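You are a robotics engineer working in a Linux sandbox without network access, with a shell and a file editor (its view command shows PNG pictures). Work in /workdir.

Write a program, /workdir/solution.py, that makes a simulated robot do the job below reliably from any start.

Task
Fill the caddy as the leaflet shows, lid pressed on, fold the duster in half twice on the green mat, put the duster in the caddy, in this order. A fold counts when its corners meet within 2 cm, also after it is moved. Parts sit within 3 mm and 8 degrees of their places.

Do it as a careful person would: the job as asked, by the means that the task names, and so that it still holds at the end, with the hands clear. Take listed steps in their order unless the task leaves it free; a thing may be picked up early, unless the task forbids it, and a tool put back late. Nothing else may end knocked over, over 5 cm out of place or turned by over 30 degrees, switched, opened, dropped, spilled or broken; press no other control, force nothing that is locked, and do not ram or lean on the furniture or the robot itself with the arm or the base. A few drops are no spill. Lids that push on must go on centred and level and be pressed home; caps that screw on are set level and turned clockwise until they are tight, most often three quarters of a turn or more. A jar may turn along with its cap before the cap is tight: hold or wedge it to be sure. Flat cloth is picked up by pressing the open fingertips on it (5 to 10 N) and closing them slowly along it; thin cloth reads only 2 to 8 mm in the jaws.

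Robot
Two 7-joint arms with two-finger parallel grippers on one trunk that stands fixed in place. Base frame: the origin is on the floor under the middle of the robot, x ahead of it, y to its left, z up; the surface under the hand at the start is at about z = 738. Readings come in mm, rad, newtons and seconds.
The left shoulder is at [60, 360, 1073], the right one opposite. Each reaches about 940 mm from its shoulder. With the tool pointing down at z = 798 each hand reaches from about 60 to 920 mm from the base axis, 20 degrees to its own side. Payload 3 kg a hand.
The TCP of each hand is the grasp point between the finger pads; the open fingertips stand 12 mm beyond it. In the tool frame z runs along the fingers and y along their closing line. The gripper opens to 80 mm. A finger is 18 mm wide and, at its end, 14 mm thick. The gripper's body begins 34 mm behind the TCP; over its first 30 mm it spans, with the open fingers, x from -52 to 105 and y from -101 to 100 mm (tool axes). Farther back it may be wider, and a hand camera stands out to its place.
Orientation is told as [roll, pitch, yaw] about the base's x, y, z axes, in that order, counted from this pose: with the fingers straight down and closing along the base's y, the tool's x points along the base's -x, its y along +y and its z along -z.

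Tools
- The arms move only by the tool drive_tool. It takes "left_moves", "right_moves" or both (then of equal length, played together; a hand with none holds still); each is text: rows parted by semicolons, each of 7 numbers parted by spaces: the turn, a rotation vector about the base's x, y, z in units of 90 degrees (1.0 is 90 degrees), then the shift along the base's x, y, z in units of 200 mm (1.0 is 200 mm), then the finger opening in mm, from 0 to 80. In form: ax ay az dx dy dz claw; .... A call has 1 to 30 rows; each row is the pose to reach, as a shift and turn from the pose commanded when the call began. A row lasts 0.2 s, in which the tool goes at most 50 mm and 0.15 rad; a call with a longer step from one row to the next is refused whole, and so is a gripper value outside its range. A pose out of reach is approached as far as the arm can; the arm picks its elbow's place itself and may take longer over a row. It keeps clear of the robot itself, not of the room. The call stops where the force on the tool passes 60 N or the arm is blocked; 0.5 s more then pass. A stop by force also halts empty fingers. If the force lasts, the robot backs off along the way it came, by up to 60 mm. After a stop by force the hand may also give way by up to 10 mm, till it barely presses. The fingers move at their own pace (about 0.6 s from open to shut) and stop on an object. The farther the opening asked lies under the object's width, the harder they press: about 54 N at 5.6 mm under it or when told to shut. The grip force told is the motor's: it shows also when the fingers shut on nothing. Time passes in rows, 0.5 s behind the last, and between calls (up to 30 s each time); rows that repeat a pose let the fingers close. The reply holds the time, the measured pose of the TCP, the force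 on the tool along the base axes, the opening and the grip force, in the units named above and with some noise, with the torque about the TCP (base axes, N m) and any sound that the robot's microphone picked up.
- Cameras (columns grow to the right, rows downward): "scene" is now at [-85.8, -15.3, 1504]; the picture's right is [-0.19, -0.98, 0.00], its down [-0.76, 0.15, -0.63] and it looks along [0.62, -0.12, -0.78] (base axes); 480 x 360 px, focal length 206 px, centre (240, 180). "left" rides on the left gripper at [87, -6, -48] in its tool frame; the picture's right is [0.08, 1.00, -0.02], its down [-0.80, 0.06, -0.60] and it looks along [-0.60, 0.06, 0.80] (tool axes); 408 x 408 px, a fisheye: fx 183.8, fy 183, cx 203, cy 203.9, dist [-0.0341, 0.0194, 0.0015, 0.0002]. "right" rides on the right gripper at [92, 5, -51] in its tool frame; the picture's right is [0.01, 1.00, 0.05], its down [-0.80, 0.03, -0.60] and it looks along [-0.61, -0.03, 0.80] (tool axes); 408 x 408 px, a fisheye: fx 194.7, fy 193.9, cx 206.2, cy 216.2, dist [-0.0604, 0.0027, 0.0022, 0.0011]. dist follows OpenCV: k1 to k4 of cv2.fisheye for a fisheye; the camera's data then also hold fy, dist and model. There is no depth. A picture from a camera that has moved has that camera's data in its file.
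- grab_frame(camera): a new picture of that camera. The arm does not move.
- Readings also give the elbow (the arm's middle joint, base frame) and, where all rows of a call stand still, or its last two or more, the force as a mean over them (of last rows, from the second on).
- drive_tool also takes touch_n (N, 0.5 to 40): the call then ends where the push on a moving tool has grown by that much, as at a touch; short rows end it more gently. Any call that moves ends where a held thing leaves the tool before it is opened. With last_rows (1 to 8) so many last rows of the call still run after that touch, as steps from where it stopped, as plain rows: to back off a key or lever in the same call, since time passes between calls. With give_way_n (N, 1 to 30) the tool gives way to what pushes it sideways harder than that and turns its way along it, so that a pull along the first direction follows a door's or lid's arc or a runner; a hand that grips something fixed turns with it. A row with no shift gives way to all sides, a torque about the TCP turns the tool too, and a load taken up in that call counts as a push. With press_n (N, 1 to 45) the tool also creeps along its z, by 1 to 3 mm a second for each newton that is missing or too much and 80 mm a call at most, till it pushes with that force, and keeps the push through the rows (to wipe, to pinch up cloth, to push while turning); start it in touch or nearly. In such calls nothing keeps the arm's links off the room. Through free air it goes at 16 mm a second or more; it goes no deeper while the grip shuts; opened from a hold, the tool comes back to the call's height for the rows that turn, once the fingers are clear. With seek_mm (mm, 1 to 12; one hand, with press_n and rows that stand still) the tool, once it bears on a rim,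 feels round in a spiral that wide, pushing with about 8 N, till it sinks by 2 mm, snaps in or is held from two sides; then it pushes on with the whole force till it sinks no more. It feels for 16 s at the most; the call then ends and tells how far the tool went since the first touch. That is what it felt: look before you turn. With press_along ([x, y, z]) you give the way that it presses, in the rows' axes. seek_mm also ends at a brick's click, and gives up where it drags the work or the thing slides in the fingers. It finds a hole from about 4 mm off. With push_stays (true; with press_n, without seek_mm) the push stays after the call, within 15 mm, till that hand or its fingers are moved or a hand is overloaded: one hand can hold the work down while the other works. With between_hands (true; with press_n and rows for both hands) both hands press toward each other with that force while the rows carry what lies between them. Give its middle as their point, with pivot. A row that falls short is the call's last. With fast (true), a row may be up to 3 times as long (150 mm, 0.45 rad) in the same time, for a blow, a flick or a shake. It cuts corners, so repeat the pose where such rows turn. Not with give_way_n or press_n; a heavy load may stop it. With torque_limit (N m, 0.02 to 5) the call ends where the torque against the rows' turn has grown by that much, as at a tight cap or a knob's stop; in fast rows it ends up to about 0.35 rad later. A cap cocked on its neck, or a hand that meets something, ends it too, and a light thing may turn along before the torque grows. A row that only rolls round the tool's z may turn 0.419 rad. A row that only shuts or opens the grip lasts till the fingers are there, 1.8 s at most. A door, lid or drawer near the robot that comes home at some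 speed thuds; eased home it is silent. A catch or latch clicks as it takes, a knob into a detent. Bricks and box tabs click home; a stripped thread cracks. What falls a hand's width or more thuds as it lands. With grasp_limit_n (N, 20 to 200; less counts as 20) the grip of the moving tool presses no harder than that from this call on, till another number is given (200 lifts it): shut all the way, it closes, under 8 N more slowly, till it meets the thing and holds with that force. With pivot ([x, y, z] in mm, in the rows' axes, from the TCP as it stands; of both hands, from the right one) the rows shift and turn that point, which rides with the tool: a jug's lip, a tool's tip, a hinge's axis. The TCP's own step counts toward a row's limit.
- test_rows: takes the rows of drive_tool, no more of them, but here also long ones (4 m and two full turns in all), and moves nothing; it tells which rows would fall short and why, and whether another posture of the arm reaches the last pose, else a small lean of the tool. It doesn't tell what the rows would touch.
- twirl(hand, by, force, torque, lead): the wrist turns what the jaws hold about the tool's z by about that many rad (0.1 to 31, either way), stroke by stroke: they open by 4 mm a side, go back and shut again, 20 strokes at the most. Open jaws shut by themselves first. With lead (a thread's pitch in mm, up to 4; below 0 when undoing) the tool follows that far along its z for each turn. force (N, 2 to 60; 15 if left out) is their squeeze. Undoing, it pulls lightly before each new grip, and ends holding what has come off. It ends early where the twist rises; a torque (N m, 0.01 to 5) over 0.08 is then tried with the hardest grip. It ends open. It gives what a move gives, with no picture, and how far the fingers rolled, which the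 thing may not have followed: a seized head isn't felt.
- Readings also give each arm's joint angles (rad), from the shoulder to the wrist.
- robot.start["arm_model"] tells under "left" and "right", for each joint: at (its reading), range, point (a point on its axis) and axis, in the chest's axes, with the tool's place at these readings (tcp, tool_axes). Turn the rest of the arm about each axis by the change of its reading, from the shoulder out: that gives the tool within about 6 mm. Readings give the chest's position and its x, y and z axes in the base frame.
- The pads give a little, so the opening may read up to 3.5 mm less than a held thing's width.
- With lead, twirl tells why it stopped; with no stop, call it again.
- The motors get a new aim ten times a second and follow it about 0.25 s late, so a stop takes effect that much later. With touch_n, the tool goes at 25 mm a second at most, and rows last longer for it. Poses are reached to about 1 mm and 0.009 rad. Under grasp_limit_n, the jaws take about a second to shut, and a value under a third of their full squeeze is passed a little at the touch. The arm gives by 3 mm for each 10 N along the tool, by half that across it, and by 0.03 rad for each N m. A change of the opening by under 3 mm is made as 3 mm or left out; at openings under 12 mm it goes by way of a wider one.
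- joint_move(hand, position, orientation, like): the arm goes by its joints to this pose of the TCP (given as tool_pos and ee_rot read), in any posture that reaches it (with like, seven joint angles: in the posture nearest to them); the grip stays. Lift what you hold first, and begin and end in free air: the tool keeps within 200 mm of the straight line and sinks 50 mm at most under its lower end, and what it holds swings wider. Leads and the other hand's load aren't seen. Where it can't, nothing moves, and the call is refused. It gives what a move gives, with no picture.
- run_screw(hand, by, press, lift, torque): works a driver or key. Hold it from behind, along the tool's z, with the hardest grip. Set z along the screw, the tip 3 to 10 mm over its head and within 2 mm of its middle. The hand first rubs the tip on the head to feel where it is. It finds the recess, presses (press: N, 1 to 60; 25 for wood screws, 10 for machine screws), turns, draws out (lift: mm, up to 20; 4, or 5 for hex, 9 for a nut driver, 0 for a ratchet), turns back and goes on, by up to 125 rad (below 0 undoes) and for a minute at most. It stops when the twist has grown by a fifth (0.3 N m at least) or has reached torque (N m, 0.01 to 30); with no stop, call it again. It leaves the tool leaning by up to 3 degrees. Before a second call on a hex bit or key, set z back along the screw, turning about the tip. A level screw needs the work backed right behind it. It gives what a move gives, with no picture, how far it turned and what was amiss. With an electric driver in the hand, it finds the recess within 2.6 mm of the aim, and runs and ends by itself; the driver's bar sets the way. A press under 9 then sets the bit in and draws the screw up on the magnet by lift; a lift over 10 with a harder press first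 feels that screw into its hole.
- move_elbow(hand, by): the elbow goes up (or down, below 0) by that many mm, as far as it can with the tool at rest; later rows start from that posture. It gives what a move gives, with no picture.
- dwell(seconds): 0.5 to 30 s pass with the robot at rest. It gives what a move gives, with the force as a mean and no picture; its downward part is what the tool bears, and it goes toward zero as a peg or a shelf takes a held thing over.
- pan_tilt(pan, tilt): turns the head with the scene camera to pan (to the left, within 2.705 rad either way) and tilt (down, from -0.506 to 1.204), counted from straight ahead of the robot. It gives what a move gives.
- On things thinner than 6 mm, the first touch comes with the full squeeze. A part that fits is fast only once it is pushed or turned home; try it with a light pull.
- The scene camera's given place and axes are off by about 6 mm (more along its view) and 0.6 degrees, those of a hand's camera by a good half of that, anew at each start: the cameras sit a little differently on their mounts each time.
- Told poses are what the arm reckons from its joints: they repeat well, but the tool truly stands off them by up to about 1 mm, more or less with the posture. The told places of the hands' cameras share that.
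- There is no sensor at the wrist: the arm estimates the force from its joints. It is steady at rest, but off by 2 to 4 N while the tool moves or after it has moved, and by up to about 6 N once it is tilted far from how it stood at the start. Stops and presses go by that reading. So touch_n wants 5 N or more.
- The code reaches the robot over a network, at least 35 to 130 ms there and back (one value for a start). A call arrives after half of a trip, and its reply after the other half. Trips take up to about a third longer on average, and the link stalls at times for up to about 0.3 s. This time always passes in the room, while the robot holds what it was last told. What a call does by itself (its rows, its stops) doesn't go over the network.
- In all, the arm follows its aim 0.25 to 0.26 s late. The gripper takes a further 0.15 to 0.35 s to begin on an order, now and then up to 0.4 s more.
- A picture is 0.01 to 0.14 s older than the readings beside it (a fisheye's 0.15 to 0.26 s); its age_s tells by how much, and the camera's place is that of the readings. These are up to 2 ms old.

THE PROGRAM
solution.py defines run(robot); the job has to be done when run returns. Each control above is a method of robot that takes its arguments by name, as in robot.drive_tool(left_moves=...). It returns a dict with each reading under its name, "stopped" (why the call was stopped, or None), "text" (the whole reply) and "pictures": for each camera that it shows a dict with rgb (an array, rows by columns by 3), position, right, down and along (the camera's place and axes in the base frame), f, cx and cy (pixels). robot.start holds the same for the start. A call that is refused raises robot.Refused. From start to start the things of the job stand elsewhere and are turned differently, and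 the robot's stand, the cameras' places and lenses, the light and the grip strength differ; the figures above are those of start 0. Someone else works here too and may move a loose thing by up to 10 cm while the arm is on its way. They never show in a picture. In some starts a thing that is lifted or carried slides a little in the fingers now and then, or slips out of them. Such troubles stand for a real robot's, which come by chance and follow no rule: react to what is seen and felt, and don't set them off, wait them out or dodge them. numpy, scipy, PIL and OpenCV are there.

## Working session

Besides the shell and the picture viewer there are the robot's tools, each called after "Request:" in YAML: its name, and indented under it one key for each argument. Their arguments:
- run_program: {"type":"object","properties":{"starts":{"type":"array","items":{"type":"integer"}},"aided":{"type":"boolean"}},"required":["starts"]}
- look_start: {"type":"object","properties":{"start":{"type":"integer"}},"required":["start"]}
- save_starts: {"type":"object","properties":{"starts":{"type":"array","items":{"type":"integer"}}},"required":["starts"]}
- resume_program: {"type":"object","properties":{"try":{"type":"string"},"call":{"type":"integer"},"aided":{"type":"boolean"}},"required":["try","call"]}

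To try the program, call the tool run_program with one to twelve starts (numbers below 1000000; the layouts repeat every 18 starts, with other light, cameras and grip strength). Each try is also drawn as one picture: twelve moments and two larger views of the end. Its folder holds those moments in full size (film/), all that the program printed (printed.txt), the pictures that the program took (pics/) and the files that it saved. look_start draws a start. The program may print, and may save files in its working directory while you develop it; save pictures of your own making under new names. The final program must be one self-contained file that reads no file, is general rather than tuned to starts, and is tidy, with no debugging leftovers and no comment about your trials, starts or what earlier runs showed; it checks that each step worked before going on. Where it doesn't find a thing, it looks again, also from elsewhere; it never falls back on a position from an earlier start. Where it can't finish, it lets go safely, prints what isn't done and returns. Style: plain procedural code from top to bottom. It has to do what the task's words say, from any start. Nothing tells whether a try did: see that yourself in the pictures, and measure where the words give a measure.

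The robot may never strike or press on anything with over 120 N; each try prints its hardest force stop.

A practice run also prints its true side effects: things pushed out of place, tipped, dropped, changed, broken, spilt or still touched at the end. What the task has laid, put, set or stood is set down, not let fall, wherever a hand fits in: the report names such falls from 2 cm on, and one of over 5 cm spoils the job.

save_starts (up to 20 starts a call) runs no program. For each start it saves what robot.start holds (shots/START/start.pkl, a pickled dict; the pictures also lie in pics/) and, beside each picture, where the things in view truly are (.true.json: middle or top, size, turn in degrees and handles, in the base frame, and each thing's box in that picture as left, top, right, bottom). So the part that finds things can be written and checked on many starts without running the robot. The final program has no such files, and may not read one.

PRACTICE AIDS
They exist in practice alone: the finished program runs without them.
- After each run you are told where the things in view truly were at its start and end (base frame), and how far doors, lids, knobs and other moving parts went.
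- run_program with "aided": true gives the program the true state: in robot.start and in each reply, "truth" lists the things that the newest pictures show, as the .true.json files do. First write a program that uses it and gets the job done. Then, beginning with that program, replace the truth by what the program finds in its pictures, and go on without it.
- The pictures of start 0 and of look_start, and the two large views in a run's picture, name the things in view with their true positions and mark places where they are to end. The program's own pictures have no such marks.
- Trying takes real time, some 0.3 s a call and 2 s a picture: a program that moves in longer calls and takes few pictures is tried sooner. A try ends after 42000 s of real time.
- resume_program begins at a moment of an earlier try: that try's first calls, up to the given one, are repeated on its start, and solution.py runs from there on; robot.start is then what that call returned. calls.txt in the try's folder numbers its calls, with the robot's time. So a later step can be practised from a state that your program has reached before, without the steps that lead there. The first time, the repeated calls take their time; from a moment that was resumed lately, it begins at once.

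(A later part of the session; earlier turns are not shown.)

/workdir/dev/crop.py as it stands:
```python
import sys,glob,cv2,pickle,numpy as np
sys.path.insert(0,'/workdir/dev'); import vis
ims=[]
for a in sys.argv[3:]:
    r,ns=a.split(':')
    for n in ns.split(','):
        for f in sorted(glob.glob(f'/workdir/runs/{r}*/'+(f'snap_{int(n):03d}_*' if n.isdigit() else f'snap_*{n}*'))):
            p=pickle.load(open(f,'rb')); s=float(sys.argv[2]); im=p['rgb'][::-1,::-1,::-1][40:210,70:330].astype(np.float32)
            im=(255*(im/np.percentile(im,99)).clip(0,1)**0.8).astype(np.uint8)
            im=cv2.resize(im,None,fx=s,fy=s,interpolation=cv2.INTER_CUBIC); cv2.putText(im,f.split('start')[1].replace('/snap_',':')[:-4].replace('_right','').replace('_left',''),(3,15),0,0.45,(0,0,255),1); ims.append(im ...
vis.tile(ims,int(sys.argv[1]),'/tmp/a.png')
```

Request:
run_program:
  starts: [160,161,162,163,164,165,166,167,168,169,170,171]
  aided: true

```text
start 160: the program ran to its end; ended at 816 s after 470 calls; force stops 0; side effects: none; picture: runs/104_start160/film.png
truly, at the start (base frame, mm): wax tin middle [648.0, -63.0, 757.0], turned 142.0 degrees; wax brush middle [678.0, 169.0, 746.0], turned 164.0 degrees; tin lid middle [698.0, 20.0, 742.0], turned 146.0 degrees; duster middle [543.0, 117.0, 754.0], its own corners [[642.0, 167.0, 738.0], [638.0, 95.0, 751.0], [471.0, 103.0, 737.0], [520.0, 213.0, 737.0]], 24% lying open; green mat top [698.0, -147.0, 736.0], turned -97.0 degrees; caddy top [574.0, -455.0, 742.0], turned -106.0 degrees; caddy middle [538.0, -444.0, 752.0], turned -106.0 degrees
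truly, at the end (base frame, mm): wax tin middle [441.0, -373.0, 769.0], turned 144.0 degrees; wax brush middle [419.0, -475.0, 803.0], turned -171.0 degrees; tin lid middle [441.0, -373.0, 789.0], turned 146.0 degrees; duster middle [580.0, -466.0, 749.0], its own corners [[532.0, -380.0, 744.0], [526.0, -385.0, 746.0], [534.0, -394.0, 761.0], [536.0, -394.0, 753.0]], 26% lying open; green mat top [698.0, -147.0, 736.0], turned -97.0 degrees; caddy top [578.0, -453.0, 742.0], turned -103.0 degrees; caddy middle [542.0, -444.0, 752.0], turned -103.0 degrees; ladder rung middle [495.0, -675.0, 835.0], turned -85.0 degrees; ladder rung middle [439.0, -681.0, 835.0], turned -85.0 degrees; ladder rung middle [383.0, -686.0, 835.0], turned -85.0 degrees; rung stand middle [439.0, -681.0, 750.0], turned 5.0 degrees

start 161: the program ran to its end; ended at 769 s after 468 calls; force stops 0; side effects: none; picture: runs/104_start161/film.png
truly, at the start (base frame, mm): wax tin middle [659.0, 151.0, 763.0], turned -3.0 degrees; wax brush middle [672.0, 280.0, 753.0], turned 14.0 degrees; tin lid middle [737.0, 314.0, 749.0], turned -15.0 degrees; duster middle [529.0, 208.0, 762.0], its own corners [[579.0, 247.0, 745.0], [627.0, 206.0, 759.0], [449.0, 179.0, 745.0], [446.0, 217.0, 745.0]], 24% lying open; green mat top [760.0, -25.0, 744.0], turned -85.0 degrees; caddy top [681.0, -349.0, 750.0], turned -101.0 degrees; caddy middle [647.0, -342.0, 758.0], turned -101.0 degrees; waxing caddy leaflet middle [960.0, 9.0, 880.0], turned -87.0 degrees
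truly, at the end (base frame, mm): wax tin middle [555.0, -282.0, 774.0], turned 1.0 degrees; wax brush middle [538.0, -375.0, 805.0], turned 16.0 degrees; tin lid middle [555.0, -282.0, 792.0], turned -12.0 degrees; duster middle [682.0, -351.0, 755.0], its own corners [[630.0, -272.0, 754.0], [625.0, -271.0, 752.0], [630.0, -281.0, 759.0], [634.0, -274.0, 757.0]], 26% lying open; green mat top [760.0, -25.0, 744.0], turned -85.0 degrees; caddy top [681.0, -349.0, 750.0], turned -100.0 degrees; ladder rung middle [599.0, -575.0, 843.0], turned -85.0 degrees; ladder rung middle [654.0, -570.0, 843.0], turned -85.0 degrees; ladder rung middle [710.0, -566.0, 843.0], turned -85.0 degrees; caddy middle [648.0, -342.0, 758.0], turned -100.0 degrees; rung stand middle [654.0, -570.0, 758.0], turned 5.0 degrees

start 162: the program ran to its end; ended at 1022 s after 636 calls; force stops 0; side effects: none; picture: runs/104_start162/film.png
truly, at the start (base frame, mm): wax tin middle [774.0, 75.0, 757.0], turned 113.0 degrees; wax brush middle [653.0, 184.0, 747.0], turned 169.0 degrees; tin lid middle [744.0, 258.0, 743.0], turned 63.0 degrees; duster middle [500.0, 203.0, 754.0], its own corners [[593.0, 241.0, 739.0], [589.0, 159.0, 752.0], [394.0, 193.0, 738.0], [473.0, 301.0, 738.0]], 27% lying open; green mat top [699.0, -129.0, 738.0], turned -92.0 degrees; caddy top [583.0, -429.0, 743.0], turned -85.0 degrees; caddy middle [548.0, -432.0, 752.0], turned -85.0 degrees; waxing caddy leaflet middle [848.0, -241.0, 865.0], turned -85.0 degrees
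truly, at the end (base frame, mm): wax tin middle [434.0, -398.0, 769.0], turned 133.0 degrees; wax brush middle [444.0, -496.0, 800.0], turned 19.0 degrees; tin lid middle [434.0, -398.0, 787.0], turned 70.0 degrees; duster middle [578.0, -432.0, 748.0], its own corners [[506.0, -368.0, 747.0], [502.0, -369.0, 746.0], [509.0, -380.0, 752.0], [515.0, -372.0, 751.0]], 26% lying open; green mat top [699.0, -129.0, 738.0], turned -92.0 degrees; caddy top [578.0, -427.0, 743.0], turned -84.0 degrees; ladder rung middle [466.0, -655.0, 848.0], turned -92.0 degrees; ladder rung middle [529.0, -657.0, 848.0], turned -92.0 degrees; caddy middle [543.0, -431.0, 752.0], turned -84.0 degrees; ladder rung middle [591.0, -660.0, 848.0], turned -92.0 degrees; rung stand middle [529.0, -657.0, 753.0], turned -2.0 degrees

start 163: the program ran to its end; ended at 813 s after 474 calls; force stops 0; side effects: none; picture: runs/104_start163/film.png
truly, at the start (base frame, mm): wax tin middle [677.0, 106.0, 757.0], turned 119.0 degrees; wax brush middle [596.0, 254.0, 746.0], turned 179.0 degrees; tin lid middle [503.0, 366.0, 743.0], turned -170.0 degrees; duster middle [439.0, 126.0, 755.0], its own corners [[479.0, 187.0, 738.0], [534.0, 129.0, 741.0], [382.0, 115.0, 738.0], [344.0, 155.0, 738.0]], 24% lying open; green mat top [699.0, -45.0, 737.0], turned -82.0 degrees; caddy top [637.0, -374.0, 743.0], turned -86.0 degrees; caddy middle [602.0, -376.0, 752.0], turned -86.0 degrees; ladder rung middle [628.0, -596.0, 840.0], turned -82.0 degrees; ladder rung middle [686.0, -588.0, 840.0], turned -82.0 degrees; ladder rung middle [571.0, -605.0, 840.0], turned -82.0 degrees; waxing caddy leaflet middle [896.0, 37.0, 864.0], turned -72.0 degrees; rung stand middle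 [628.0, -596.0, 752.0], turned 8.0 degrees
truly, at the end (base frame, mm): wax tin middle [501.0, -340.0, 768.0], turned 122.0 degrees; wax brush middle [506.0, -436.0, 799.0], turned 47.0 degrees; tin lid middle [501.0, -340.0, 786.0], turned -166.0 degrees; duster middle [463.0, -14.0, 738.0], its own corners [[603.0, 71.0, 740.0], [599.0, 70.0, 738.0], [314.0, 32.0, 735.0], [312.0, 31.0, 737.0]], 49% lying open; green mat top [699.0, -45.0, 737.0], turned -82.0 degrees; caddy top [643.0, -375.0, 743.0], turned -87.0 degrees; waxing caddy leaflet middle [896.0, 37.0, 864.0], turned -72.0 degrees

start 164: the program ran to its end; ended at 329 s after 275 calls; force stops 0; side effects: none; picture: runs/104_start164/film.png
truly, at the start (base frame, mm): wax tin middle [842.0, 411.0, 758.0], turned -158.0 degrees; wax brush middle [590.0, 329.0, 747.0], turned -174.0 degrees; tin lid middle [625.0, 63.0, 744.0], turned 73.0 degrees; duster middle [459.0, 223.0, 757.0], its own corners [[517.0, 317.0, 741.0], [543.0, 257.0, 745.0], [449.0, 238.0, 789.0], [349.0, 249.0, 739.0]], 22% lying open; green mat top [725.0, 42.0, 738.0], turned -75.0 degrees; caddy top [698.0, -294.0, 744.0], turned -78.0 degrees; caddy middle [664.0, -301.0, 753.0], turned -78.0 degrees
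truly, at the end (base frame, mm): wax brush middle [590.0, 329.0, 747.0], turned -174.0 degrees; tin lid middle [625.0, 63.0, 744.0], turned 73.0 degrees; duster middle [459.0, 223.0, 757.0], its own corners [[517.0, 317.0, 741.0], [543.0, 257.0, 745.0], [449.0, 238.0, 789.0], [349.0, 249.0, 739.0]], 22% lying open; green mat top [725.0, 42.0, 738.0], turned -75.0 degrees; caddy top [698.0, -294.0, 744.0], turned -78.0 degrees; ladder rung middle [659.0, -528.0, 842.0], turned -75.0 degrees; ladder rung middle [716.0, -513.0, 842.0], turned -75.0 degrees; ladder rung middle [773.0, -498.0, 842.0], turned -75.0 degrees; caddy middle [664.0, -301.0, 753.0], turned -78.0 degrees; waxing caddy leaflet middle [941.0, 88.0, 880.0], turned -75.0 degrees; rung stand middle [716.0, -513.0, 753.0], turned 15.0 degrees

start 165: the program ran to its end; ended at 820 s after 461 calls; force stops 0; side effects: none; picture: runs/104_start165/film.png
truly, at the start (base frame, mm): wax tin middle [849.0, 59.0, 763.0], turned 62.0 degrees; wax brush middle [763.0, 132.0, 752.0], turned 160.0 degrees; tin lid middle [697.0, -115.0, 748.0], turned 44.0 degrees; duster middle [610.0, 118.0, 758.0], its own corners [[712.0, 151.0, 743.0], [697.0, 80.0, 765.0], [496.0, 85.0, 743.0], [575.0, 209.0, 743.0]], 26% lying open; green mat top [758.0, -185.0, 742.0], turned -101.0 degrees; caddy top [640.0, -460.0, 748.0], turned -103.0 degrees; caddy middle [603.0, -451.0, 758.0], turned -103.0 degrees; waxing caddy leaflet middle [939.0, -279.0, 884.0], turned -98.0 degrees; ladder rung middle [561.0, -687.0, 847.0], turned -72.0 degrees; ladder rung middle [448.0, -668.0, 839.0], turned -101.0 degrees; ladder rung middle [504.0, -706.0, 847.0], turned -72.0 degrees
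truly, at the end (base frame, mm): wax tin middle [501.0, -380.0, 776.0], turned 85.0 degrees; wax brush middle [479.0, -485.0, 810.0], turned 24.0 degrees; tin lid middle [501.0, -380.0, 796.0], turned 45.0 degrees; duster middle [642.0, -463.0, 755.0], its own corners [[588.0, -382.0, 754.0], [590.0, -393.0, 758.0], [601.0, -383.0, 755.0], [590.0, -384.0, 757.0]], 26% lying open; green mat top [758.0, -185.0, 742.0], turned -101.0 degrees; caddy top [642.0, -461.0, 748.0], turned -102.0 degrees; ladder rung middle [448.0, -668.0, 839.0], turned -101.0 degrees; caddy middle [604.0, -452.0, 758.0], turned -102.0 degrees; ladder rung middle [561.0, -687.0, 847.0], turned -72.0 degrees; ladder rung middle [504.0, -706.0, 847.0], turned -72.0 degrees

start 166: the program ran to its end; ended at 282 s after 293 calls; force stops 0; side effects: none; picture: runs/104_start166/film.png
truly, at the start (base frame, mm): wax tin middle [678.0, -187.0, 757.0], turned 179.0 degrees; wax brush middle [609.0, 47.0, 746.0], turned 157.0 degrees; tin lid middle [693.0, -3.0, 742.0], turned -31.0 degrees; duster middle [422.0, -33.0, 752.0], its own corners [[473.0, 18.0, 737.0], [527.0, -35.0, 750.0], [360.0, -32.0, 737.0], [348.0, 37.0, 737.0]], 25% lying open; green mat top [592.0, -269.0, 736.0], turned -104.0 degrees; caddy top [427.0, -528.0, 742.0], turned -84.0 degrees; caddy middle [389.0, -532.0, 752.0], turned -84.0 degrees
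truly, at the end (base frame, mm): wax tin middle [271.0, -495.0, 770.0], turned -161.0 degrees; wax brush middle [609.0, 47.0, 746.0], turned 157.0 degrees; tin lid middle [271.0, -495.0, 789.0], turned -54.0 degrees; duster middle [422.0, -33.0, 752.0], its own corners [[473.0, 18.0, 737.0], [527.0, -35.0, 750.0], [360.0, -32.0, 737.0], [348.0, 37.0, 737.0]], 25% lying open; green mat top [592.0, -269.0, 736.0], turned -104.0 degrees; caddy top [425.0, -526.0, 742.0], turned -84.0 degrees; caddy middle [388.0, -530.0, 752.0], turned -84.0 degrees; ladder rung middle [320.0, -753.0, 836.0], turned -104.0 degrees; ladder rung middle [264.0, -740.0, 836.0], turned -104.0 degrees; ladder rung middle [375.0, -767.0, 836.0], turned -104.0 degrees; rung stand middle [320.0, -753.0, 750.0], turned -14.0 degrees

start 167: the program ran to its end; ended at 573 s after 377 calls; force stops 0; side effects: none; picture: runs/104_start167/film.png
truly, at the start (base frame, mm): wax tin middle [673.0, 106.0, 755.0], turned 174.0 degrees; wax brush middle [559.0, 245.0, 743.0], turned -154.0 degrees; tin lid middle [783.0, 326.0, 740.0], turned 39.0 degrees; duster middle [474.0, 113.0, 750.0], its own corners [[538.0, 211.0, 735.0], [567.0, 152.0, 756.0], [413.0, 39.0, 735.0], [387.0, 166.0, 735.0]], 26% lying open; green mat top [782.0, 21.0, 734.0], turned -56.0 degrees; caddy top [898.0, -287.0, 740.0], turned -54.0 degrees
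truly, at the end (base frame, mm): wax tin middle [755.0, -336.0, 767.0], turned -165.0 degrees; wax brush middle [816.0, -420.0, 800.0], turned 47.0 degrees; tin lid middle [755.0, -336.0, 786.0], turned 127.0 degrees; duster middle [508.0, 114.0, 740.0], its own corners [[701.0, 51.0, 735.0], [462.0, -65.0, 735.0], [373.0, 183.0, 735.0], [561.0, 298.0, 735.0]], 86% lying open; green mat top [782.0, 21.0, 734.0], turned -56.0 degrees; caddy top [903.0, -287.0, 740.0], turned -54.0 degrees

start 168: the program ran to its end; ended at 1130 s after 634 calls; force stops 0; side effects: none; picture: runs/104_start168/film.png
truly, at the start (base frame, mm): wax tin middle [706.0, 62.0, 757.0], turned -147.0 degrees; wax brush middle [740.0, 178.0, 746.0], turned 3.0 degrees; tin lid middle [887.0, 116.0, 742.0], turned -8.0 degrees; duster middle [587.0, 98.0, 753.0], its own corners [[691.0, 126.0, 737.0], [692.0, 27.0, 737.0], [520.0, 129.0, 760.0], [506.0, 218.0, 739.0]], 31% lying open; green mat top [771.0, -138.0, 736.0], turned -96.0 degrees; caddy top [646.0, -425.0, 743.0], turned -79.0 degrees; caddy middle [611.0, -432.0, 752.0], turned -79.0 degrees; ladder rung middle [512.0, -650.0, 836.0], turned -96.0 degrees
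truly, at the end (base frame, mm): wax tin middle [494.0, -414.0, 769.0], turned -147.0 degrees; wax brush middle [518.0, -512.0, 801.0], turned -17.0 degrees; tin lid middle [494.0, -414.0, 787.0], turned 29.0 degrees; duster middle [648.0, -431.0, 747.0], its own corners [[572.0, -377.0, 745.0], [578.0, -377.0, 753.0], [578.0, -369.0, 748.0], [573.0, -380.0, 751.0]], 26% lying open; green mat top [771.0, -138.0, 736.0], turned -96.0 degrees; caddy top [646.0, -426.0, 743.0], turned -77.0 degrees; ladder rung middle [512.0, -650.0, 836.0], turned -96.0 degrees; ladder rung middle [569.0, -656.0, 836.0], turned -96.0 degrees; caddy middle [610.0, -434.0, 752.0], turned -77.0 degrees; ladder rung middle [625.0, -661.0, 836.0], turned -96.0 degrees; rung stand middle [569.0, -656.0, 751.0], turned -6.0 degrees

start 169: the program ran to its end; ended at 836 s after 486 calls; force stops 0; side effects: none; picture: runs/104_start169/film.png
truly, at the start (base frame, mm): wax tin middle [528.0, 79.0, 754.0], turned 141.0 degrees; wax brush middle [574.0, 293.0, 744.0], turned 172.0 degrees; tin lid middle [811.0, 321.0, 740.0], turned 24.0 degrees; duster middle [414.0, 208.0, 752.0], its own corners [[457.0, 262.0, 736.0], [508.0, 205.0, 748.0], [330.0, 180.0, 736.0], [374.0, 290.0, 736.0]], 22% lying open; green mat top [635.0, -18.0, 735.0], turned -89.0 degrees; caddy top [571.0, -303.0, 741.0], turned -83.0 degrees; waxing caddy leaflet middle [806.0, -32.0, 860.0], turned -94.0 degrees; caddy middle [536.0, -307.0, 749.0], turned -83.0 degrees
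truly, at the end (base frame, mm): wax tin middle [427.0, -278.0, 766.0], turned 149.0 degrees; wax brush middle [440.0, -375.0, 798.0], turned 18.0 degrees; tin lid middle [427.0, -278.0, 784.0], turned 109.0 degrees; duster middle [405.0, 83.0, 736.0], its own corners [[549.0, 158.0, 737.0], [548.0, 150.0, 736.0], [264.0, 143.0, 726.0], [265.0, 143.0, 743.0]], 48% lying open; green mat top [635.0, -18.0, 735.0], turned -89.0 degrees; caddy top [573.0, -303.0, 741.0], turned -83.0 degrees; waxing caddy leaflet middle [806.0, -32.0, 860.0], turned -94.0 degrees

start 170: the program ran to its end; ended at 837 s after 479 calls; force stops 0; side effects: none; picture: runs/104_start170/film.png
truly, at the start (base frame, mm): wax tin middle [735.0, 284.0, 755.0], turned 65.0 degrees; wax brush middle [624.0, 268.0, 745.0], turned 8.0 degrees; tin lid middle [856.0, 321.0, 741.0], turned 71.0 degrees; duster middle [484.0, 256.0, 754.0], its own corners [[562.0, 300.0, 736.0], [579.0, 222.0, 747.0], [412.0, 253.0, 737.0], [437.0, 340.0, 737.0]], 23% lying open; green mat top [684.0, -43.0, 735.0], turned -90.0 degrees; caddy top [596.0, -329.0, 741.0], turned -98.0 degrees; caddy middle [560.0, -324.0, 750.0], turned -98.0 degrees; waxing caddy leaflet middle [902.0, -58.0, 858.0], turned -89.0 degrees; ladder rung middle [589.0, -577.0, 841.0], turned -90.0 degrees
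truly, at the end (base frame, mm): wax tin middle [459.0, -268.0, 767.0], turned 64.0 degrees; wax brush middle [453.0, -367.0, 799.0], turned 159.0 degrees; tin lid middle [459.0, -268.0, 786.0], turned 79.0 degrees; duster middle [450.0, 64.0, 736.0], its own corners [[593.0, 134.0, 738.0], [590.0, 131.0, 736.0], [322.0, 127.0, 711.0], [317.0, 125.0, 721.0]], 47% lying open; green mat top [684.0, -43.0, 735.0], turned -90.0 degrees; caddy top [600.0, -322.0, 741.0], turned -94.0 degrees; waxing caddy leaflet middle [902.0, -58.0, 858.0], turned -89.0 degrees

start 171: the program ran to its end; ended at 932 s after 551 calls; force stops 0; side effects: none; picture: runs/104_start171/film.png
truly, at the start (base frame, mm): wax tin middle [799.0, 218.0, 771.0], turned 64.0 degrees; wax brush middle [712.0, 328.0, 761.0], turned 12.0 degrees; tin lid middle [919.0, 406.0, 757.0], turned 69.0 degrees; duster middle [577.0, 325.0, 770.0], its own corners [[663.0, 383.0, 753.0], [667.0, 296.0, 763.0], [507.0, 305.0, 753.0], [541.0, 417.0, 753.0]], 24% lying open; green mat top [793.0, 21.0, 752.0], turned -86.0 degrees; caddy top [739.0, -258.0, 758.0], turned -78.0 degrees; caddy middle [706.0, -266.0, 766.0], turned -78.0 degrees
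truly, at the end (base frame, mm): wax tin middle [597.0, -245.0, 782.0], turned 77.0 degrees; wax brush middle [616.0, -337.0, 812.0], turned -62.0 degrees; tin lid middle [597.0, -245.0, 800.0], turned 68.0 degrees; duster middle [738.0, -264.0, 762.0], its own corners [[668.0, -218.0, 765.0], [667.0, -211.0, 763.0], [661.0, -204.0, 762.0], [659.0, -202.0, 760.0]], 26% lying open; green mat top [793.0, 21.0, 752.0], turned -86.0 degrees; caddy top [738.0, -258.0, 758.0], turned -78.0 degrees; ladder rung middle [614.0, -526.0, 863.0], turned -86.0 degrees; ladder rung middle [677.0, -522.0, 863.0], turned -86.0 degrees; ladder rung middle [739.0, -518.0, 863.0], turned -86.0 degrees; rung stand middle [677.0, -522.0, 768.0], turned 4.0 degrees; caddy middle [705.0, -265.0, 766.0], turned -78.0 degrees
```

```bash
cd /workdir && python dev/summ.py 104
```

```text
160: FILLED@183/281s .57 .75 .95 sk12(7) sk2(4) sk5(11) p(44 2.3 2.3) ONCE@328:[8,10] strip[8,10] sc(35 3.1 2.5)=[5,8] TWICE@391:23/11 READY@427:23/12 sc(42 4.3)=12 l(4.1) way135,0,0,0 c1.03 PUT@452:23/15 s22/15 s22/15 STOWED@468:22/15 DONE
161: <STOP@140 work_fingers<fit_in<put_round stopped in row 3 (right hand):> FILLED@208/298s .45 .58 .96 sk9(10) sk0(0) p(44 2.3 2.3) ONCE@333:[2,3] strip[2,3] SHORT sc(29 3.1 7.8)=[2,3] TWICE@397:8/7 READY@433:8/7 sc(42 4.7)=6 l(4.3) way135,0,0,0 c0.65 PUT@456:13/11 s13/11 s13/11 STOWED@466:13/11 DONE
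162: <SETBACK@73 seat_tin the tin was not found> <SETBACK@106 seat_tin the tin was not found> <SETBACK@140 seat_tin the tin was not found> <SETBACK@173 seat_tin the tin was not found> <SETBACK@215 seat_tin the fingers do not hold the part> FILLED@373/558s .71 .93 .96 sk25(25) sk4(4) p(44 2.3 2.3) ONCE@501:[4,5] strip[4,5] sc(35 2.5 3.9)=[3,3] TWICE@564:10/9 READY@600:10/8 sc(42 4.4)=7 l(4.1) way135,0,0,0 c0.92 PUT@624:16/13 s16/13 s14/13 STOWED@634:14/13 DONE
163: FILLED@211/334s .44 .58 .90 sk27(28) sk2(2) p(44 2.4 2.4) ONCE@349:[5,5] strip[5,5] sc(35 2.9 0.0)=[3,5] TWICE@405:292/292 <SETBACK@405 fold_again the second fold went wrong> strip[4,5] sc(35 3.1 0.0)=[2,5] TWICE@469:294/293 <SETBACK@469 fold_again the second fold went wrong> CRASH
164: <SETBACK@69 seat_tin the fingers do not hold the part> <SETBACK@102 seat_tin the tin was not found> <SETBACK@138 seat_tin the tin was not found> <SETBACK@171 seat_tin the tin was not found> <SETBACK@204 seat_tin the tin was not found> <SETBACK@237 seat_tin the tin was not found> <SETBACK@270 seat_tin the tin was not found> CRASH
165: <STOP@127 work_fingers<fit_in<put_round stopped in row 3 (right hand):> FILLED@195/289s FELL .54 .69 .93 sk3(3) sk3(3) p(44 2.2 2.2) ONCE@323:[2,6] strip[3,6] sc(35 2.8 2.4)=[7,15] TWICE@380:15/15 READY@419:15/15 sc(42 4.4)=19 l(4.2) way135,0,0,0 c0.85 PUT@443:15/14 s14/14 s15/15 STOWED@459:15/15 DONE
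166: <SETBACK@92 seat_tin a place is out of the right hand's reach> <SETBACK@168 close_tin a place is out of the right hand's reach> <SETBACK@188 close_tin a place is out of the right hand's reach> <SETBACK@208 close_tin a place is out of the right hand's reach> <SETBACK@228 close_tin a place is out of the right hand's reach> <SETBACK@248 close_tin a place is out of the right hand's reach> <SETBACK@268 close_tin a place is out of the right hand's reach> <SETBACK@288 close_tin a place is out of the right hand's reach> CRASH
167: <SETBACK@95 seat_tin the tin does not stand in its recess> <SETBACK@119 seat_tin the caddy's recess is not where it was expected> FILLED@249/383s .84 <SETBACK@309 fold_once the duster was not found> <SETBACK@339 fold_once the duster was not found> <SETBACK@372 fold_once the duster was not found> CRASH
168: FILLED@211/328s .52 .57 .59 .79 .95 sk0(1) sk11(11) sk2(1) sk4(5) p(44 3.2 2.3) ONCE@439:[3,4] strip[4,5] SHORT SHORT SHORT FELL FELL sc(24 3.2 0.0)=[4,30] TWICE@495:291/290 <SETBACK@495 fold_again the second fold went wrong> strip[4,14] sc(35 7.5 2.6)=[4,27] TWICE@562:18/16 READY@598:18/15 sc(42 6.1)=15 l(4.3) way135,0,0,0 c1.03 PUT@622:13/13 s13/13 s12/13 STOWED@632:12/13 DONE
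169: <SETBACK@89 seat_tin the tin does not stand in its recess> <STOP@158 work_fingers<fit_in<put_round stopped in row 3 (right hand):> FILLED@226/342s .47 .51 .91 SHORT sk29(28) SHORT sk1(0) p(44 2.1 2.2) FELL ONCE@362:[6,8] strip[6,8] SHORT sc(29 0.1 0.0)=[8,37] FELL FELL TWICE@421:283/282 <SETBACK@421 fold_again the second fold went wrong> strip[8,17] SHORT sc(29 2.4 1.7)=[1,8] FELL FELL TWICE@481:286/285 <SETBACK@481 fold_again the second fold went wrong> CRASH
170: FILLED@224/352s .53 .72 .90 sk30(30) sk2(1) p(44 2.4 2.4) ONCE@357:[5,9] strip[6,8] sc(35 2.4 0.0)=[3,9] FELL FELL TWICE@415:291/291 <SETBACK@415 fold_again the second fold went wrong> strip[3,8] sc(35 2.7 0.0)=[5,26] FELL FELL TWICE@474:277/276 <SETBACK@474 fold_again the second fold went wrong> CRASH
171: <STOP@123 arrive<travel<travel_to_best stopped in row 27 (left hand): > <SETBACK@123 close_tin stopped in row 27 (left hand): the held thing left> <STOP@161 work_fingers<fit_in<put_round stopped in row 3 (right hand):> <SETBACK@242 stand_brush the brush did not enter its hole> FILLED@300/433s .80 .96 sk10(12) sk3(3) p(44 2.2 2.2) ONCE@416:[5,5] strip[5,5] sc(35 3.0 2.8)=[5,6] FELL TWICE@480:14/13 READY@516:14/12 sc(42 4.0)=9 l(4) way135,0,0,0 c1.10 PUT@539:19/18 s19/18 s19/18 STOWED@549:19/18 DONE
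```

```bash
cd /workdir && for s in 163 170 169 165 160; do grep -E "under|scooped|strip" runs/104_start$s/log.txt | head -3 | sed 's/\]\] 0\.[0-9]* \[.*//' | cut -c1-250; done; grep -h -E "SHORT|FELL" runs/104_start{168,169,161}/log.txt | cut -c1-270 | head -12;  python dev/crop.py 4 1.35 104_start163:left_under,right_scooped 104_start170:left_under,right_scooped 104_start169:left_under,right_scooped 104_start165:scooped 104_start161:right_scooped
```

```text
[377 622] strip [[315,81,6],[29,60,2],[41,-86,5],[326,-63,0]] | [[316,81,2],[311,81,0],[28,60,0],[33,60,2
[388 651] under | [[272,67,2],[268,67,0],[-20,72,-17],[-18,71,-11
[393 664] scooped 35 2.90 0.00 [-0.1,0.7,0.9,2.6,-2.2,1.,1.2] [-0.6,0.8,1.,2.7,-2.6,0.8,0.9] | [[272,67,2],[268,67,0],[-9,73,15],[-9,71,17
[385 640] strip [[315,75,5],[29,56,8],[44,-89,7],[323,-67,1]] | [[317,74,2],[309,74,0],[27,56,0],[30,53,4
[399 676] under | [[269,66,2],[261,67,0],[-16,73,-23],[-22,70,-14
[404 688] scooped 35 2.40 0.00 [-0.5,0.7,1.,2.8,-2.5,0.9,1.1] [-0.1,0.8,0.9,2.5,-2.3,0.9,1.1] | [[270,66,2],[261,67,0],[-7,73,7],[-7,70,8
[390 640] strip [[317,78,5],[31,62,13],[40,-87,11],[324,-69,8]] | [[317,78,2],[312,72,1],[27,53,1],[28,59,2
[405 680] under | [[267,74,2],[261,69,1],[-17,67,-24],[-20,72,-17
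[410 693] scooped 29 0.10 0.00 [-0.4,0.6,1.,2.9,-2.5,0.8,1.3] [0.,0.7,0.9,2.5,-2.2,0.8,1.1] | [[257,80,2],[255,72,1],[-13,70,-31],[1,71,3
[351 605] strip [[322,73,9],[36,67,3],[37,-75,8],[325,-71,10]] | [[322,75,8],[33,65,3],[37,69,3],[322,72,9
[362 635] under | [[263,74,8],[-25,69,-12],[-22,74,-9],[263,72,9
[367 648] scooped 35 2.80 2.40 [-0.9,0.9,1.,2.5,-2.7,0.5,0.5] [0.,0.9,0.8,2.2,-2.,0.9,0.9] | [[259,73,8],[-13,69,22],[-20,62,34],[253,75,9
[356 596] strip [[324,72,5],[29,66,1],[34,-76,7],[326,-69,10]] | [[323,73,1],[315,74,3],[27,67,1],[37,68,4
[367 627] under | [[271,70,1],[263,71,2],[-25,73,-11],[-18,74,3
[372 639] scooped 35 3.10 2.50 [-0.7,0.8,1.,2.7,-2.7,0.8,0.8] [-0.,0.8,0.9,2.4,-2.1,0.9,1.1] | [[268,75,1],[259,76,2],[-15,73,24],[-12,71,20
[477 841] SHORT in_reach<take_by_faces<fold_over left hand would fall short: row 6, 7, 8, 9, 10, 11, 12, 13, 14, 15 (row 6: joint 6 at its end (1 is at the shoulder); short by 17.0 mm and 0.07 rad; a
[478 841] SHORT in_reach<take_by_faces<fold_over left hand would fall short: row 6, 7, 8, 9, 10, 11, 12, 13, 14 (row 6: joint 6 at its end (1 is at the shoulder); short by 11.0 mm and 0.0 rad; anothe
[479 841] SHORT in_reach<take_by_faces<fold_over left hand would fall short: row 9, 10 (row 9: joint 6 at its end (1 is at the shoulder); short by 24.0 mm and 0.0 rad; another posture of the arm reac
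[480 841] FELL arrive<take_by_faces<fold_over [0.5,0.5,0.1,2.7,0.,-0.6,-1.2] [-0.2,0.9,0.9,2.3,-2.,0.7,0.7]  row 17 (row 17: joint 6 at its end (1 is at the shoulder); short by 11.0 mm and 0.0 rad) right_tool_pos: [425.7, 10.8, 757.9] right_ee_rot: [-0.421, -0.19, 1.558
[484 852] FELL take_by_faces<fold_over<fold_again [0.5,0.6,0.1,2.7,-0.,-0.6,-1.2] [-0.3,0.9,0.9,2.2,-2.,0.6,0.6]  row 13 (row 13: joint 6 at its end (1 is at the shoulder); short by 5.0 mm and 0.0 rad) right_tool_pos: [461.1, 6.6, 769.3] right_ee_rot: [-0.429, -0.188, 1
[311 506] SHORT in_reach<travel_to_best<look_at right hand would fall short: row 16, 17, 18, 19 (row 16: the arm would meet the other arm; short by 7.0 mm and 0.0 rad; no clear posture reaches the l
[333 542] SHORT in_reach<travel_to_best<look_at right hand would fall short: row 17, 18, 19 (row 17: the arm would meet the other arm; short by 7.0 mm and 0.0 rad; no clear posture reaches the last 
[352 566] FELL arrive<carry<fold_across [-0.3,-1.7,1.4,3.,1.4,1.7,-1.8] [0.2,-0.4,0.9,2.8,0.5,0.7,-1.] row 7 (row 7: joint 2, 4 at its end (1 is at the shoulder); short by 13.0 mm and 0.0 rad) right_tool_pos: [258.3, -55.5, 914.9] right_ee_rot: [0.002, 0.002, 1.606] rig
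[402 675] SHORT in_reach<take_by_faces<fold_over left hand would fall short: row 9, 10, 11, 12 (row 9: the arm would meet the robot's body; short by 10.0 mm and 0.0 rad; another posture of the arm re
[412 696] FELL lift_hands<unwind<take_turn [0.2,-0.7,0.6,2.7,-2.8,-0.6,2.1] [-1.,0.8,2.3,2.7,-1.3,1.,0.4] row 7 (row 7: joint 6, 7 at its end (1 is at the shoulder); short by 14.0 mm and 0.0 rad) right_tool_pos: [250.6, 17.8, 1042.5] right_ee_rot: [-0.511, -0.183, 1.708
[413 698] FELL park<unwind<take_turn [0.2,-0.7,0.6,2.7,-2.8,-0.6,2.1] [-1.1,0.9,2.3,2.7,-1.2,1.1,0.4] row 1 (row 1: joint 6, 7 at its end (1 is at the shoulder); short by 8.0 mm and 0.035 rad) right_tool_pos: [262.8, -6.4, 1046.0] right_ee_rot: [-0.471, -0.215, 1.623] r
[462 788] SHORT in_reach<take_by_faces<fold_over left hand would fall short: row 9, 10, 11, 12 (row 9: the arm would meet the robot's body; short by 10.0 mm and 0.0 rad; another posture of the arm re
```

View /tmp/a.png

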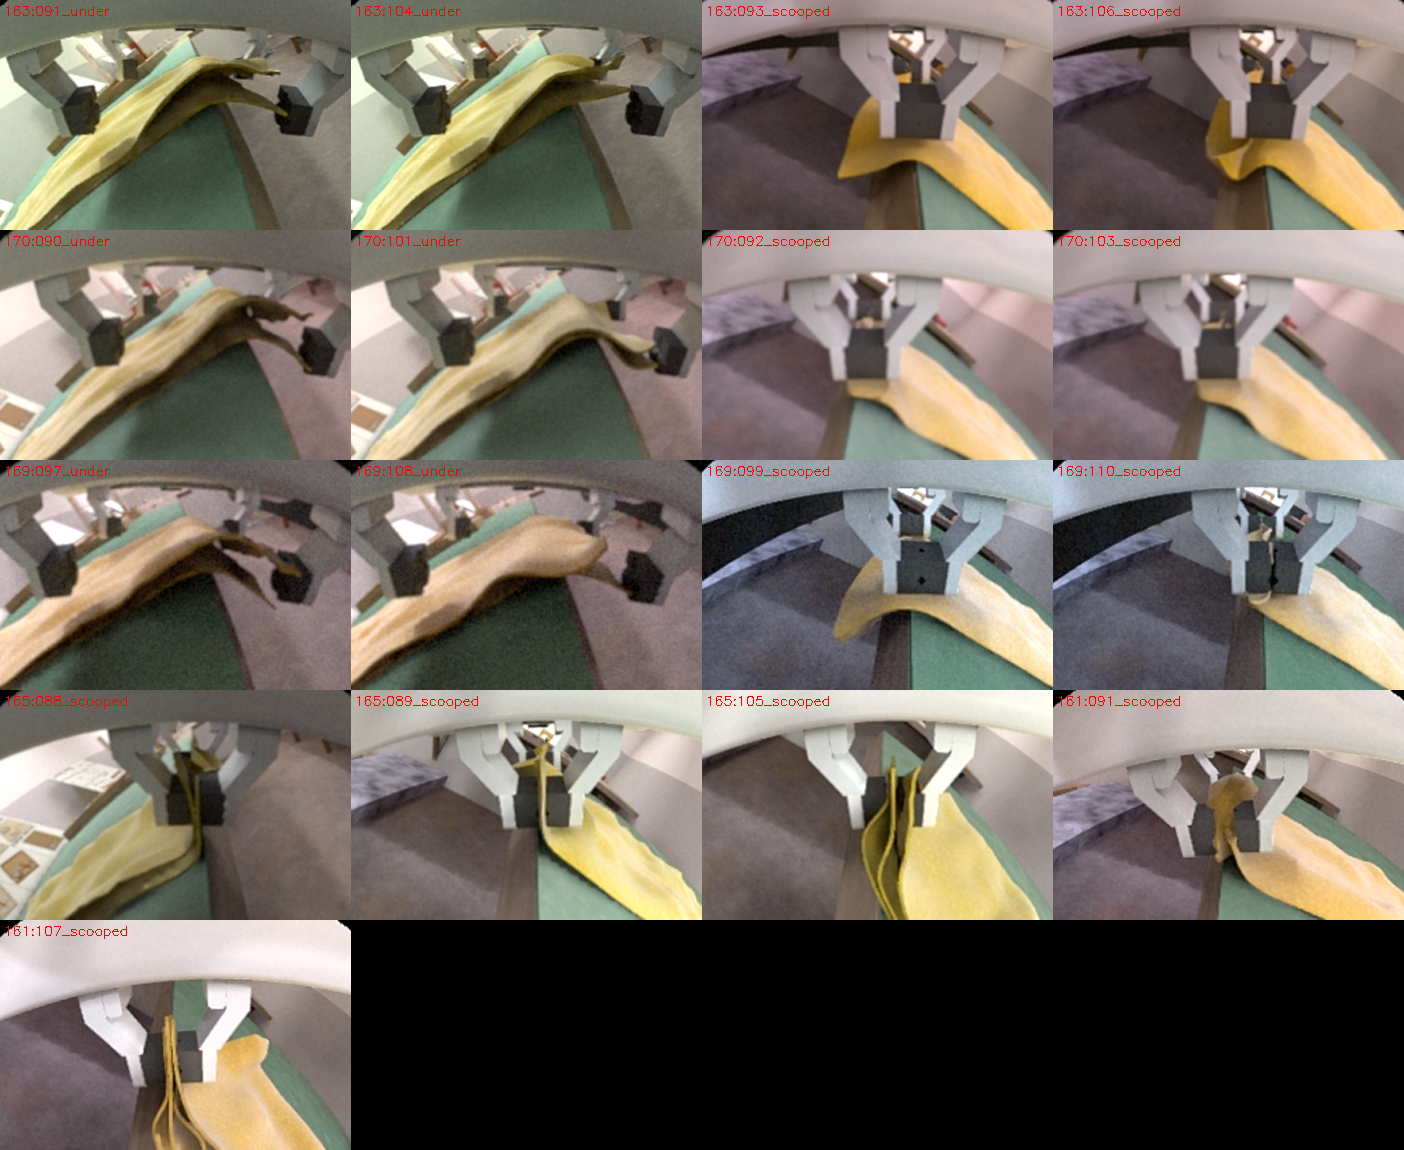

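```bash
cd /workdir && sed -n 28,260p src/e_parts.py
```

```text
def close_looks(guesses, height, distance):
    """Look down on one guess after the other; give the hand, its picture and the point at that height each time."""
    for guess in guesses:
        hand, near = take_turn(guess), above(guess, ground(guess) + height)
        try:
            picture = look_at(hand, near, distance)
        except Setback:
            continue
        yield hand, picture, near


def sight_seat(name, distance=115):
    """Look down on the recess or the hole, and put the caddy where it is seen."""
    expected = caddy_place(name, height_of("block"))
    found = find_circle(look_at("right", expected, distance), expected, job.scale * RADIUS[name], distance / 3)
    if found is None:
        job.caddy.centre = job.guesses["caddy"]
        raise Setback(f"the caddy's {name} is not where it was expected")
    job.caddy.centre = job.caddy.centre + found - expected
    return found


def measure_caddy():
    """Find the caddy's recess and hole, and from them its place, its yaw and the size of the things."""
    for last in (False, True):
        try:
            recess = sight_seat("recess", 150)
            break
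        except Setback:
            job.caddy.yaw += 180
            if last:
                raise
    expected = caddy_place("hole", height_of("block"))
    picture = look_at("right", (recess + expected) / 2, 150)
    recess = find_circle(picture, recess, job.scale * RADIUS["recess"], 15)
    hole = find_circle(picture, expected, job.scale * RADIUS["hole"], 30)
    if recess is None or hole is None:
        raise Setback("the caddy's hole was not found")
    job.scale = apart(recess, hole) / apart(IN_CADDY["recess"], IN_CADDY["hole"])
    job.caddy.yaw = bearing(recess - hole) - 90
    job.caddy.centre = above(job.caddy.centre + recess - caddy_place("recess"), 0)


def calibrate_camera():
    """See the recess and the hole from several sides, and work out how the right camera sits on its hand."""
    names = ("recess", "hole")
    seats = np.array([caddy_place(name, height_of("block")) for name in names])
    sightings = []
    for seat, turn, distance in ((0, 0, 110), (1, 0, 110), (1, 150, 110), (0, 150, 110), (0, 150, 230), (0, 0, 230)):
        wanted = facing(bearing(seats[0] - SHOULDER["right"]) + turn)
        poses = viewpoints("right", seats[seat], distance)
        travel_to_best("right", sorted(poses, key=lambda pose: -round(np.sum(pose[1] * wanted), 2)), hold=1)
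        picture = take_picture("right")
        for index, name in enumerate(names):
            found = find_circle(picture, seats[index], job.scale * RADIUS[name], 18)
            if found is not None:
                sightings.append((picture, index, project(picture, found)))

    def misfits(values):
        places = seats + np.c_[values[6:].reshape(2, 2), [0, 0]]
        pixels = [project({**picture, **corrected_camera(picture, values[:6])}, places[index]) - pixel
                  for picture, index, pixel in sightings]
        return np.concatenate([*pixels, 0.5 * values[:6] / [3, 3, 3, 0.005, 0.005, 0.005]])

    fit = least_squares(misfits, np.zeros(10), loss="soft_l1")
    log('calib', len(sightings), fit.x[:3], np.degrees(fit.x[3:6]), np.abs(fit.fun).max())
    if len(sightings) < 7 or np.percentile(np.abs(fit.fun), 85) > 1.5:
        raise Setback("the views of the caddy do not agree")
    job.camera_error["right"] = fit.x[:6]


def find_caddy():
    job.caddy = None
    feel_table()
    measure_caddy()
    calibrate_camera()
    measure_caddy()


# ---------------------------------------------------------------- picking up and setting down

def lowest_grasp(axes, grip):
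    """Height of the TCP at which the fingertips just clear what lies under them."""
    return 1.5 + np.abs(axes[2]) @ [9, grip / 2 + 14, TIP]


def grasp(hand, point, axes, width, extent):
    """Come down gently round a part, whose outer points are extent, and shut the fingers on it."""
    if go(hand, point, axes, step=5, touch_n=8) and position(hand)[2] > point[2] + 3:
        raise Setback("the fingers met something on their way down")
    work_fingers([hand], [0, 0], grasp_limit_n=200)
    job.load[hand] = SimpleNamespace(width=width, axes=axes, points=(extent - position(hand)) @ axes)
    check_hold(hand)


def holds(hand):
    return hand in job.load and abs(opening(hand) - job.load[hand].width) < 7


def check_hold(hand):
    if not holds(hand):
        raise Setback("the fingers do not hold the part")


def let_go(hand, wider=20):
    job.load.pop(hand, None)
    work_fingers([hand], [min(opening(hand) + wider, 80)] * 2)


def set_down(hand, spot, turns=range(0, 360, 20), pitch=0):
    """Lay what the hand holds on the mat, tipped by pitch and turned by one of the angles (the first are liked best)."""
    load = job.load[hand]
    axes = turned(load.axes[:, 1], pitch) @ load.axes
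    point = above(spot, -(load.points @ axes[2]).min())
    travel_to_best(hand, ranked_poses(hand, [(point, turned(UP, turn) @ axes, 3 * rank) for rank, turn in enumerate(turns)], 80), back=8)
    check_hold(hand)
    touch_down(hand, 10)
    let_go(hand)
    shift([hand], 110 * UP)


def fit_in(point, axes, depth, push, hops=()):
    """Lower the held part into its seat, which it enters by that depth, and push it in; give what is left to go.

    If it lands on the rim, it is tried that many hops aside, or without any it feels its way in."""
    for hop in (0, *hops):
        go_exactly("right", point + hop + (depth + 12) * UP, axes)
        check_hold("right")
        touch_down("right", depth + 20)
        log('touched', position("right") - point, force("right"))
        if position("right")[2] < point[2] + 0.6 * depth:
            break
        if not hops:
            work_fingers(["right"], [0] * 3, press_n=12, press_along=[0, 0, -1], seek_mm=5)
            log('sought', position("right") - point)
    press_down("right", push)
    log('pressed', position("right") - point, force("right"), opening("right"))
    return position("right")[2] - point[2]


# ---------------------------------------------------------------- the tin and its lid

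def find_round(name, picture, near, within):
    """The middle of the top of the tin or the lid, or None; only the lid has a label inside its rim."""
    found = find_circle(picture, near, job.scale * RADIUS[name], within, 0.13)
    if found is None or is_warm(sample(picture, level_grid(found, 12, 1), "tint")).mean() < 0.5:
        return None
    label = find_circle(picture, found, job.scale * RADIUS["label"], 5, 0.1)
    if name == "lid":
        return label
    return found if label is None else None


def yellowness_at(picture, point):
    return np.median(yellowness(sample(picture, level_grid(point, 7, 1), "tint")))


def find_lying_tin(picture, near):
    """The middle and the axis of the tin if it lies on its side, and how yellow its band is; else None."""
    grid, radius = level_grid(near, 70, 1), job.scale * RADIUS["tin"]
    yellow = yellowness(sample(picture, grid, "tint")) * in_view(picture, grid)
    band = grid[largest_patch(ndimage.binary_opening(yellow > max(0.5 * np.percentile(yellow, 99), 0.2), iterations=2))]
    if len(band) < radius ** 2 or np.abs(band - near).max() > 68:
        return None
    middle = band.mean(0)
    across, along, _ = np.linalg.svd(band - middle, full_matrices=False)[2]
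    log('band', len(band), np.ptp(band @ across), np.ptp(band @ along), yellowness_at(picture, middle))
    if abs(np.ptp(band @ across) - 2 * radius) > 12 or abs(np.ptp(band @ along) - 0.8 * radius) > 8:
        return None
    return above(middle, ground(middle) + radius), along, yellowness_at(picture, middle)


def rim(name, middle, axis=UP):
    """Points round the rim of the tin or the lid."""
    spoke = job.scale * RADIUS[name] * unit(np.cross(axis, [1, 1, 1]))
    return np.array([middle + turned(axis, angle) @ spoke for angle in range(0, 360, 20)])


def right_tin(hand, middle, along, band):
    """Stand the lying tin up on the open mat; if it can't be taken from its open end, lay it handy there."""
    forget(middle, 55)
    spot, radius, half = open_spot(BETWEEN_HANDS, 130), job.scale * RADIUS["tin"], height_of("tin") / 2
    extent = np.concatenate([rim("tin", middle + end * half * along, along) for end in (-1, 1)])
    for turn in (0, 180):
        axes = facing(bearing(along) + turn, -8)
        roomy = clearance(middle, axes, hand_boxes(80), obstacles()) > 4 and reach_left(hand, middle, axes) > 5
        if roomy and in_reach(*route(hand, middle, axes)):
            travel(hand, middle + 20 * UP, axes, grip=80, hold=1)
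            if yellowness_at(take_picture(hand), middle + half * axes[:, 0]) > 0.55 * band:
                grasp(hand, middle, axes, 2 * radius, extent)
                return set_down(hand, spot, pitch=62)
    choices = [(middle + rise * UP, facing(bearing(along) + turn, pitch), pitch - 3 * rise)
               for turn, rise in ((90, 15), (270, 15), (0, 5), (180, 5)) for pitch in (0, 20, 35)]
    point, axes = travel_to_best(hand, ranked_poses(hand, choices, 70), back=35, grip=70)
    grasp(hand, point, axes, 2 * (half if abs(axes[:, 1] @ along) > 0.5 else radius), extent)
    handy = bearing(spot - SHOULDER["right"]) - bearing(along) + np.array([0, 180, 20, 200, -20, 160])
    return set_down(hand, spot, handy)


def pick_round(name, guesses):
    """Take the tin or the lid in the upright right hand, bringing it nearer first if need be.

    Gives the middle of its underside in tool axes."""
    for hand, picture, near in close_looks(guesses, height_of(name), 115):
        top = find_round(name, picture, near, 40)
        if top is not None:
            break
        lying = find_lying_tin(picture, near) if name == "tin" else None
        if lying:
            right_tin(hand, *lying)
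            raise Setback("the tin had fallen on its side")
    else:
        raise Setback(f"the {name} was not found")
    forget(top, 45)
    upright = hand == "right" and apart(top, SHOULDER[hand]) < 780
    foot, choices = top - height_of(name) * UP, []
    for pitch in (0,) if upright else (0, 10, 20, 30, 40, -10, -20):
        for yaw in range(0, 360, 15):
            axes = facing(yaw, pitch)
            choices.append((foot + max(0.85 * height_of(name), lowest_grasp(axes, 80)) * UP, axes, 2 * abs(pitch)))
    point, axes = travel_to_best(hand, ranked_poses(hand, choices, 80), back=25, grip=80)
    grasp(hand, point, axes, 2 * job.scale * RADIUS[name], rim(name, foot))
    if upright:
        return (foot - position(hand)) @ tool_axes(hand) * [1, 0, 1]
    spot = open_spot(BETWEEN_HANDS, 110)
    set_down(hand, spot)
    return pick_round(name, [spot])


def upright_choices(seat, foot):
    """Poses of the upright hand that bring a point, given in tool axes, to a seat."""
    return [(seat - facing(yaw) @ foot, facing(yaw), 0) for yaw in job.caddy.yaw + np.arange(0, 360, 15)]
```

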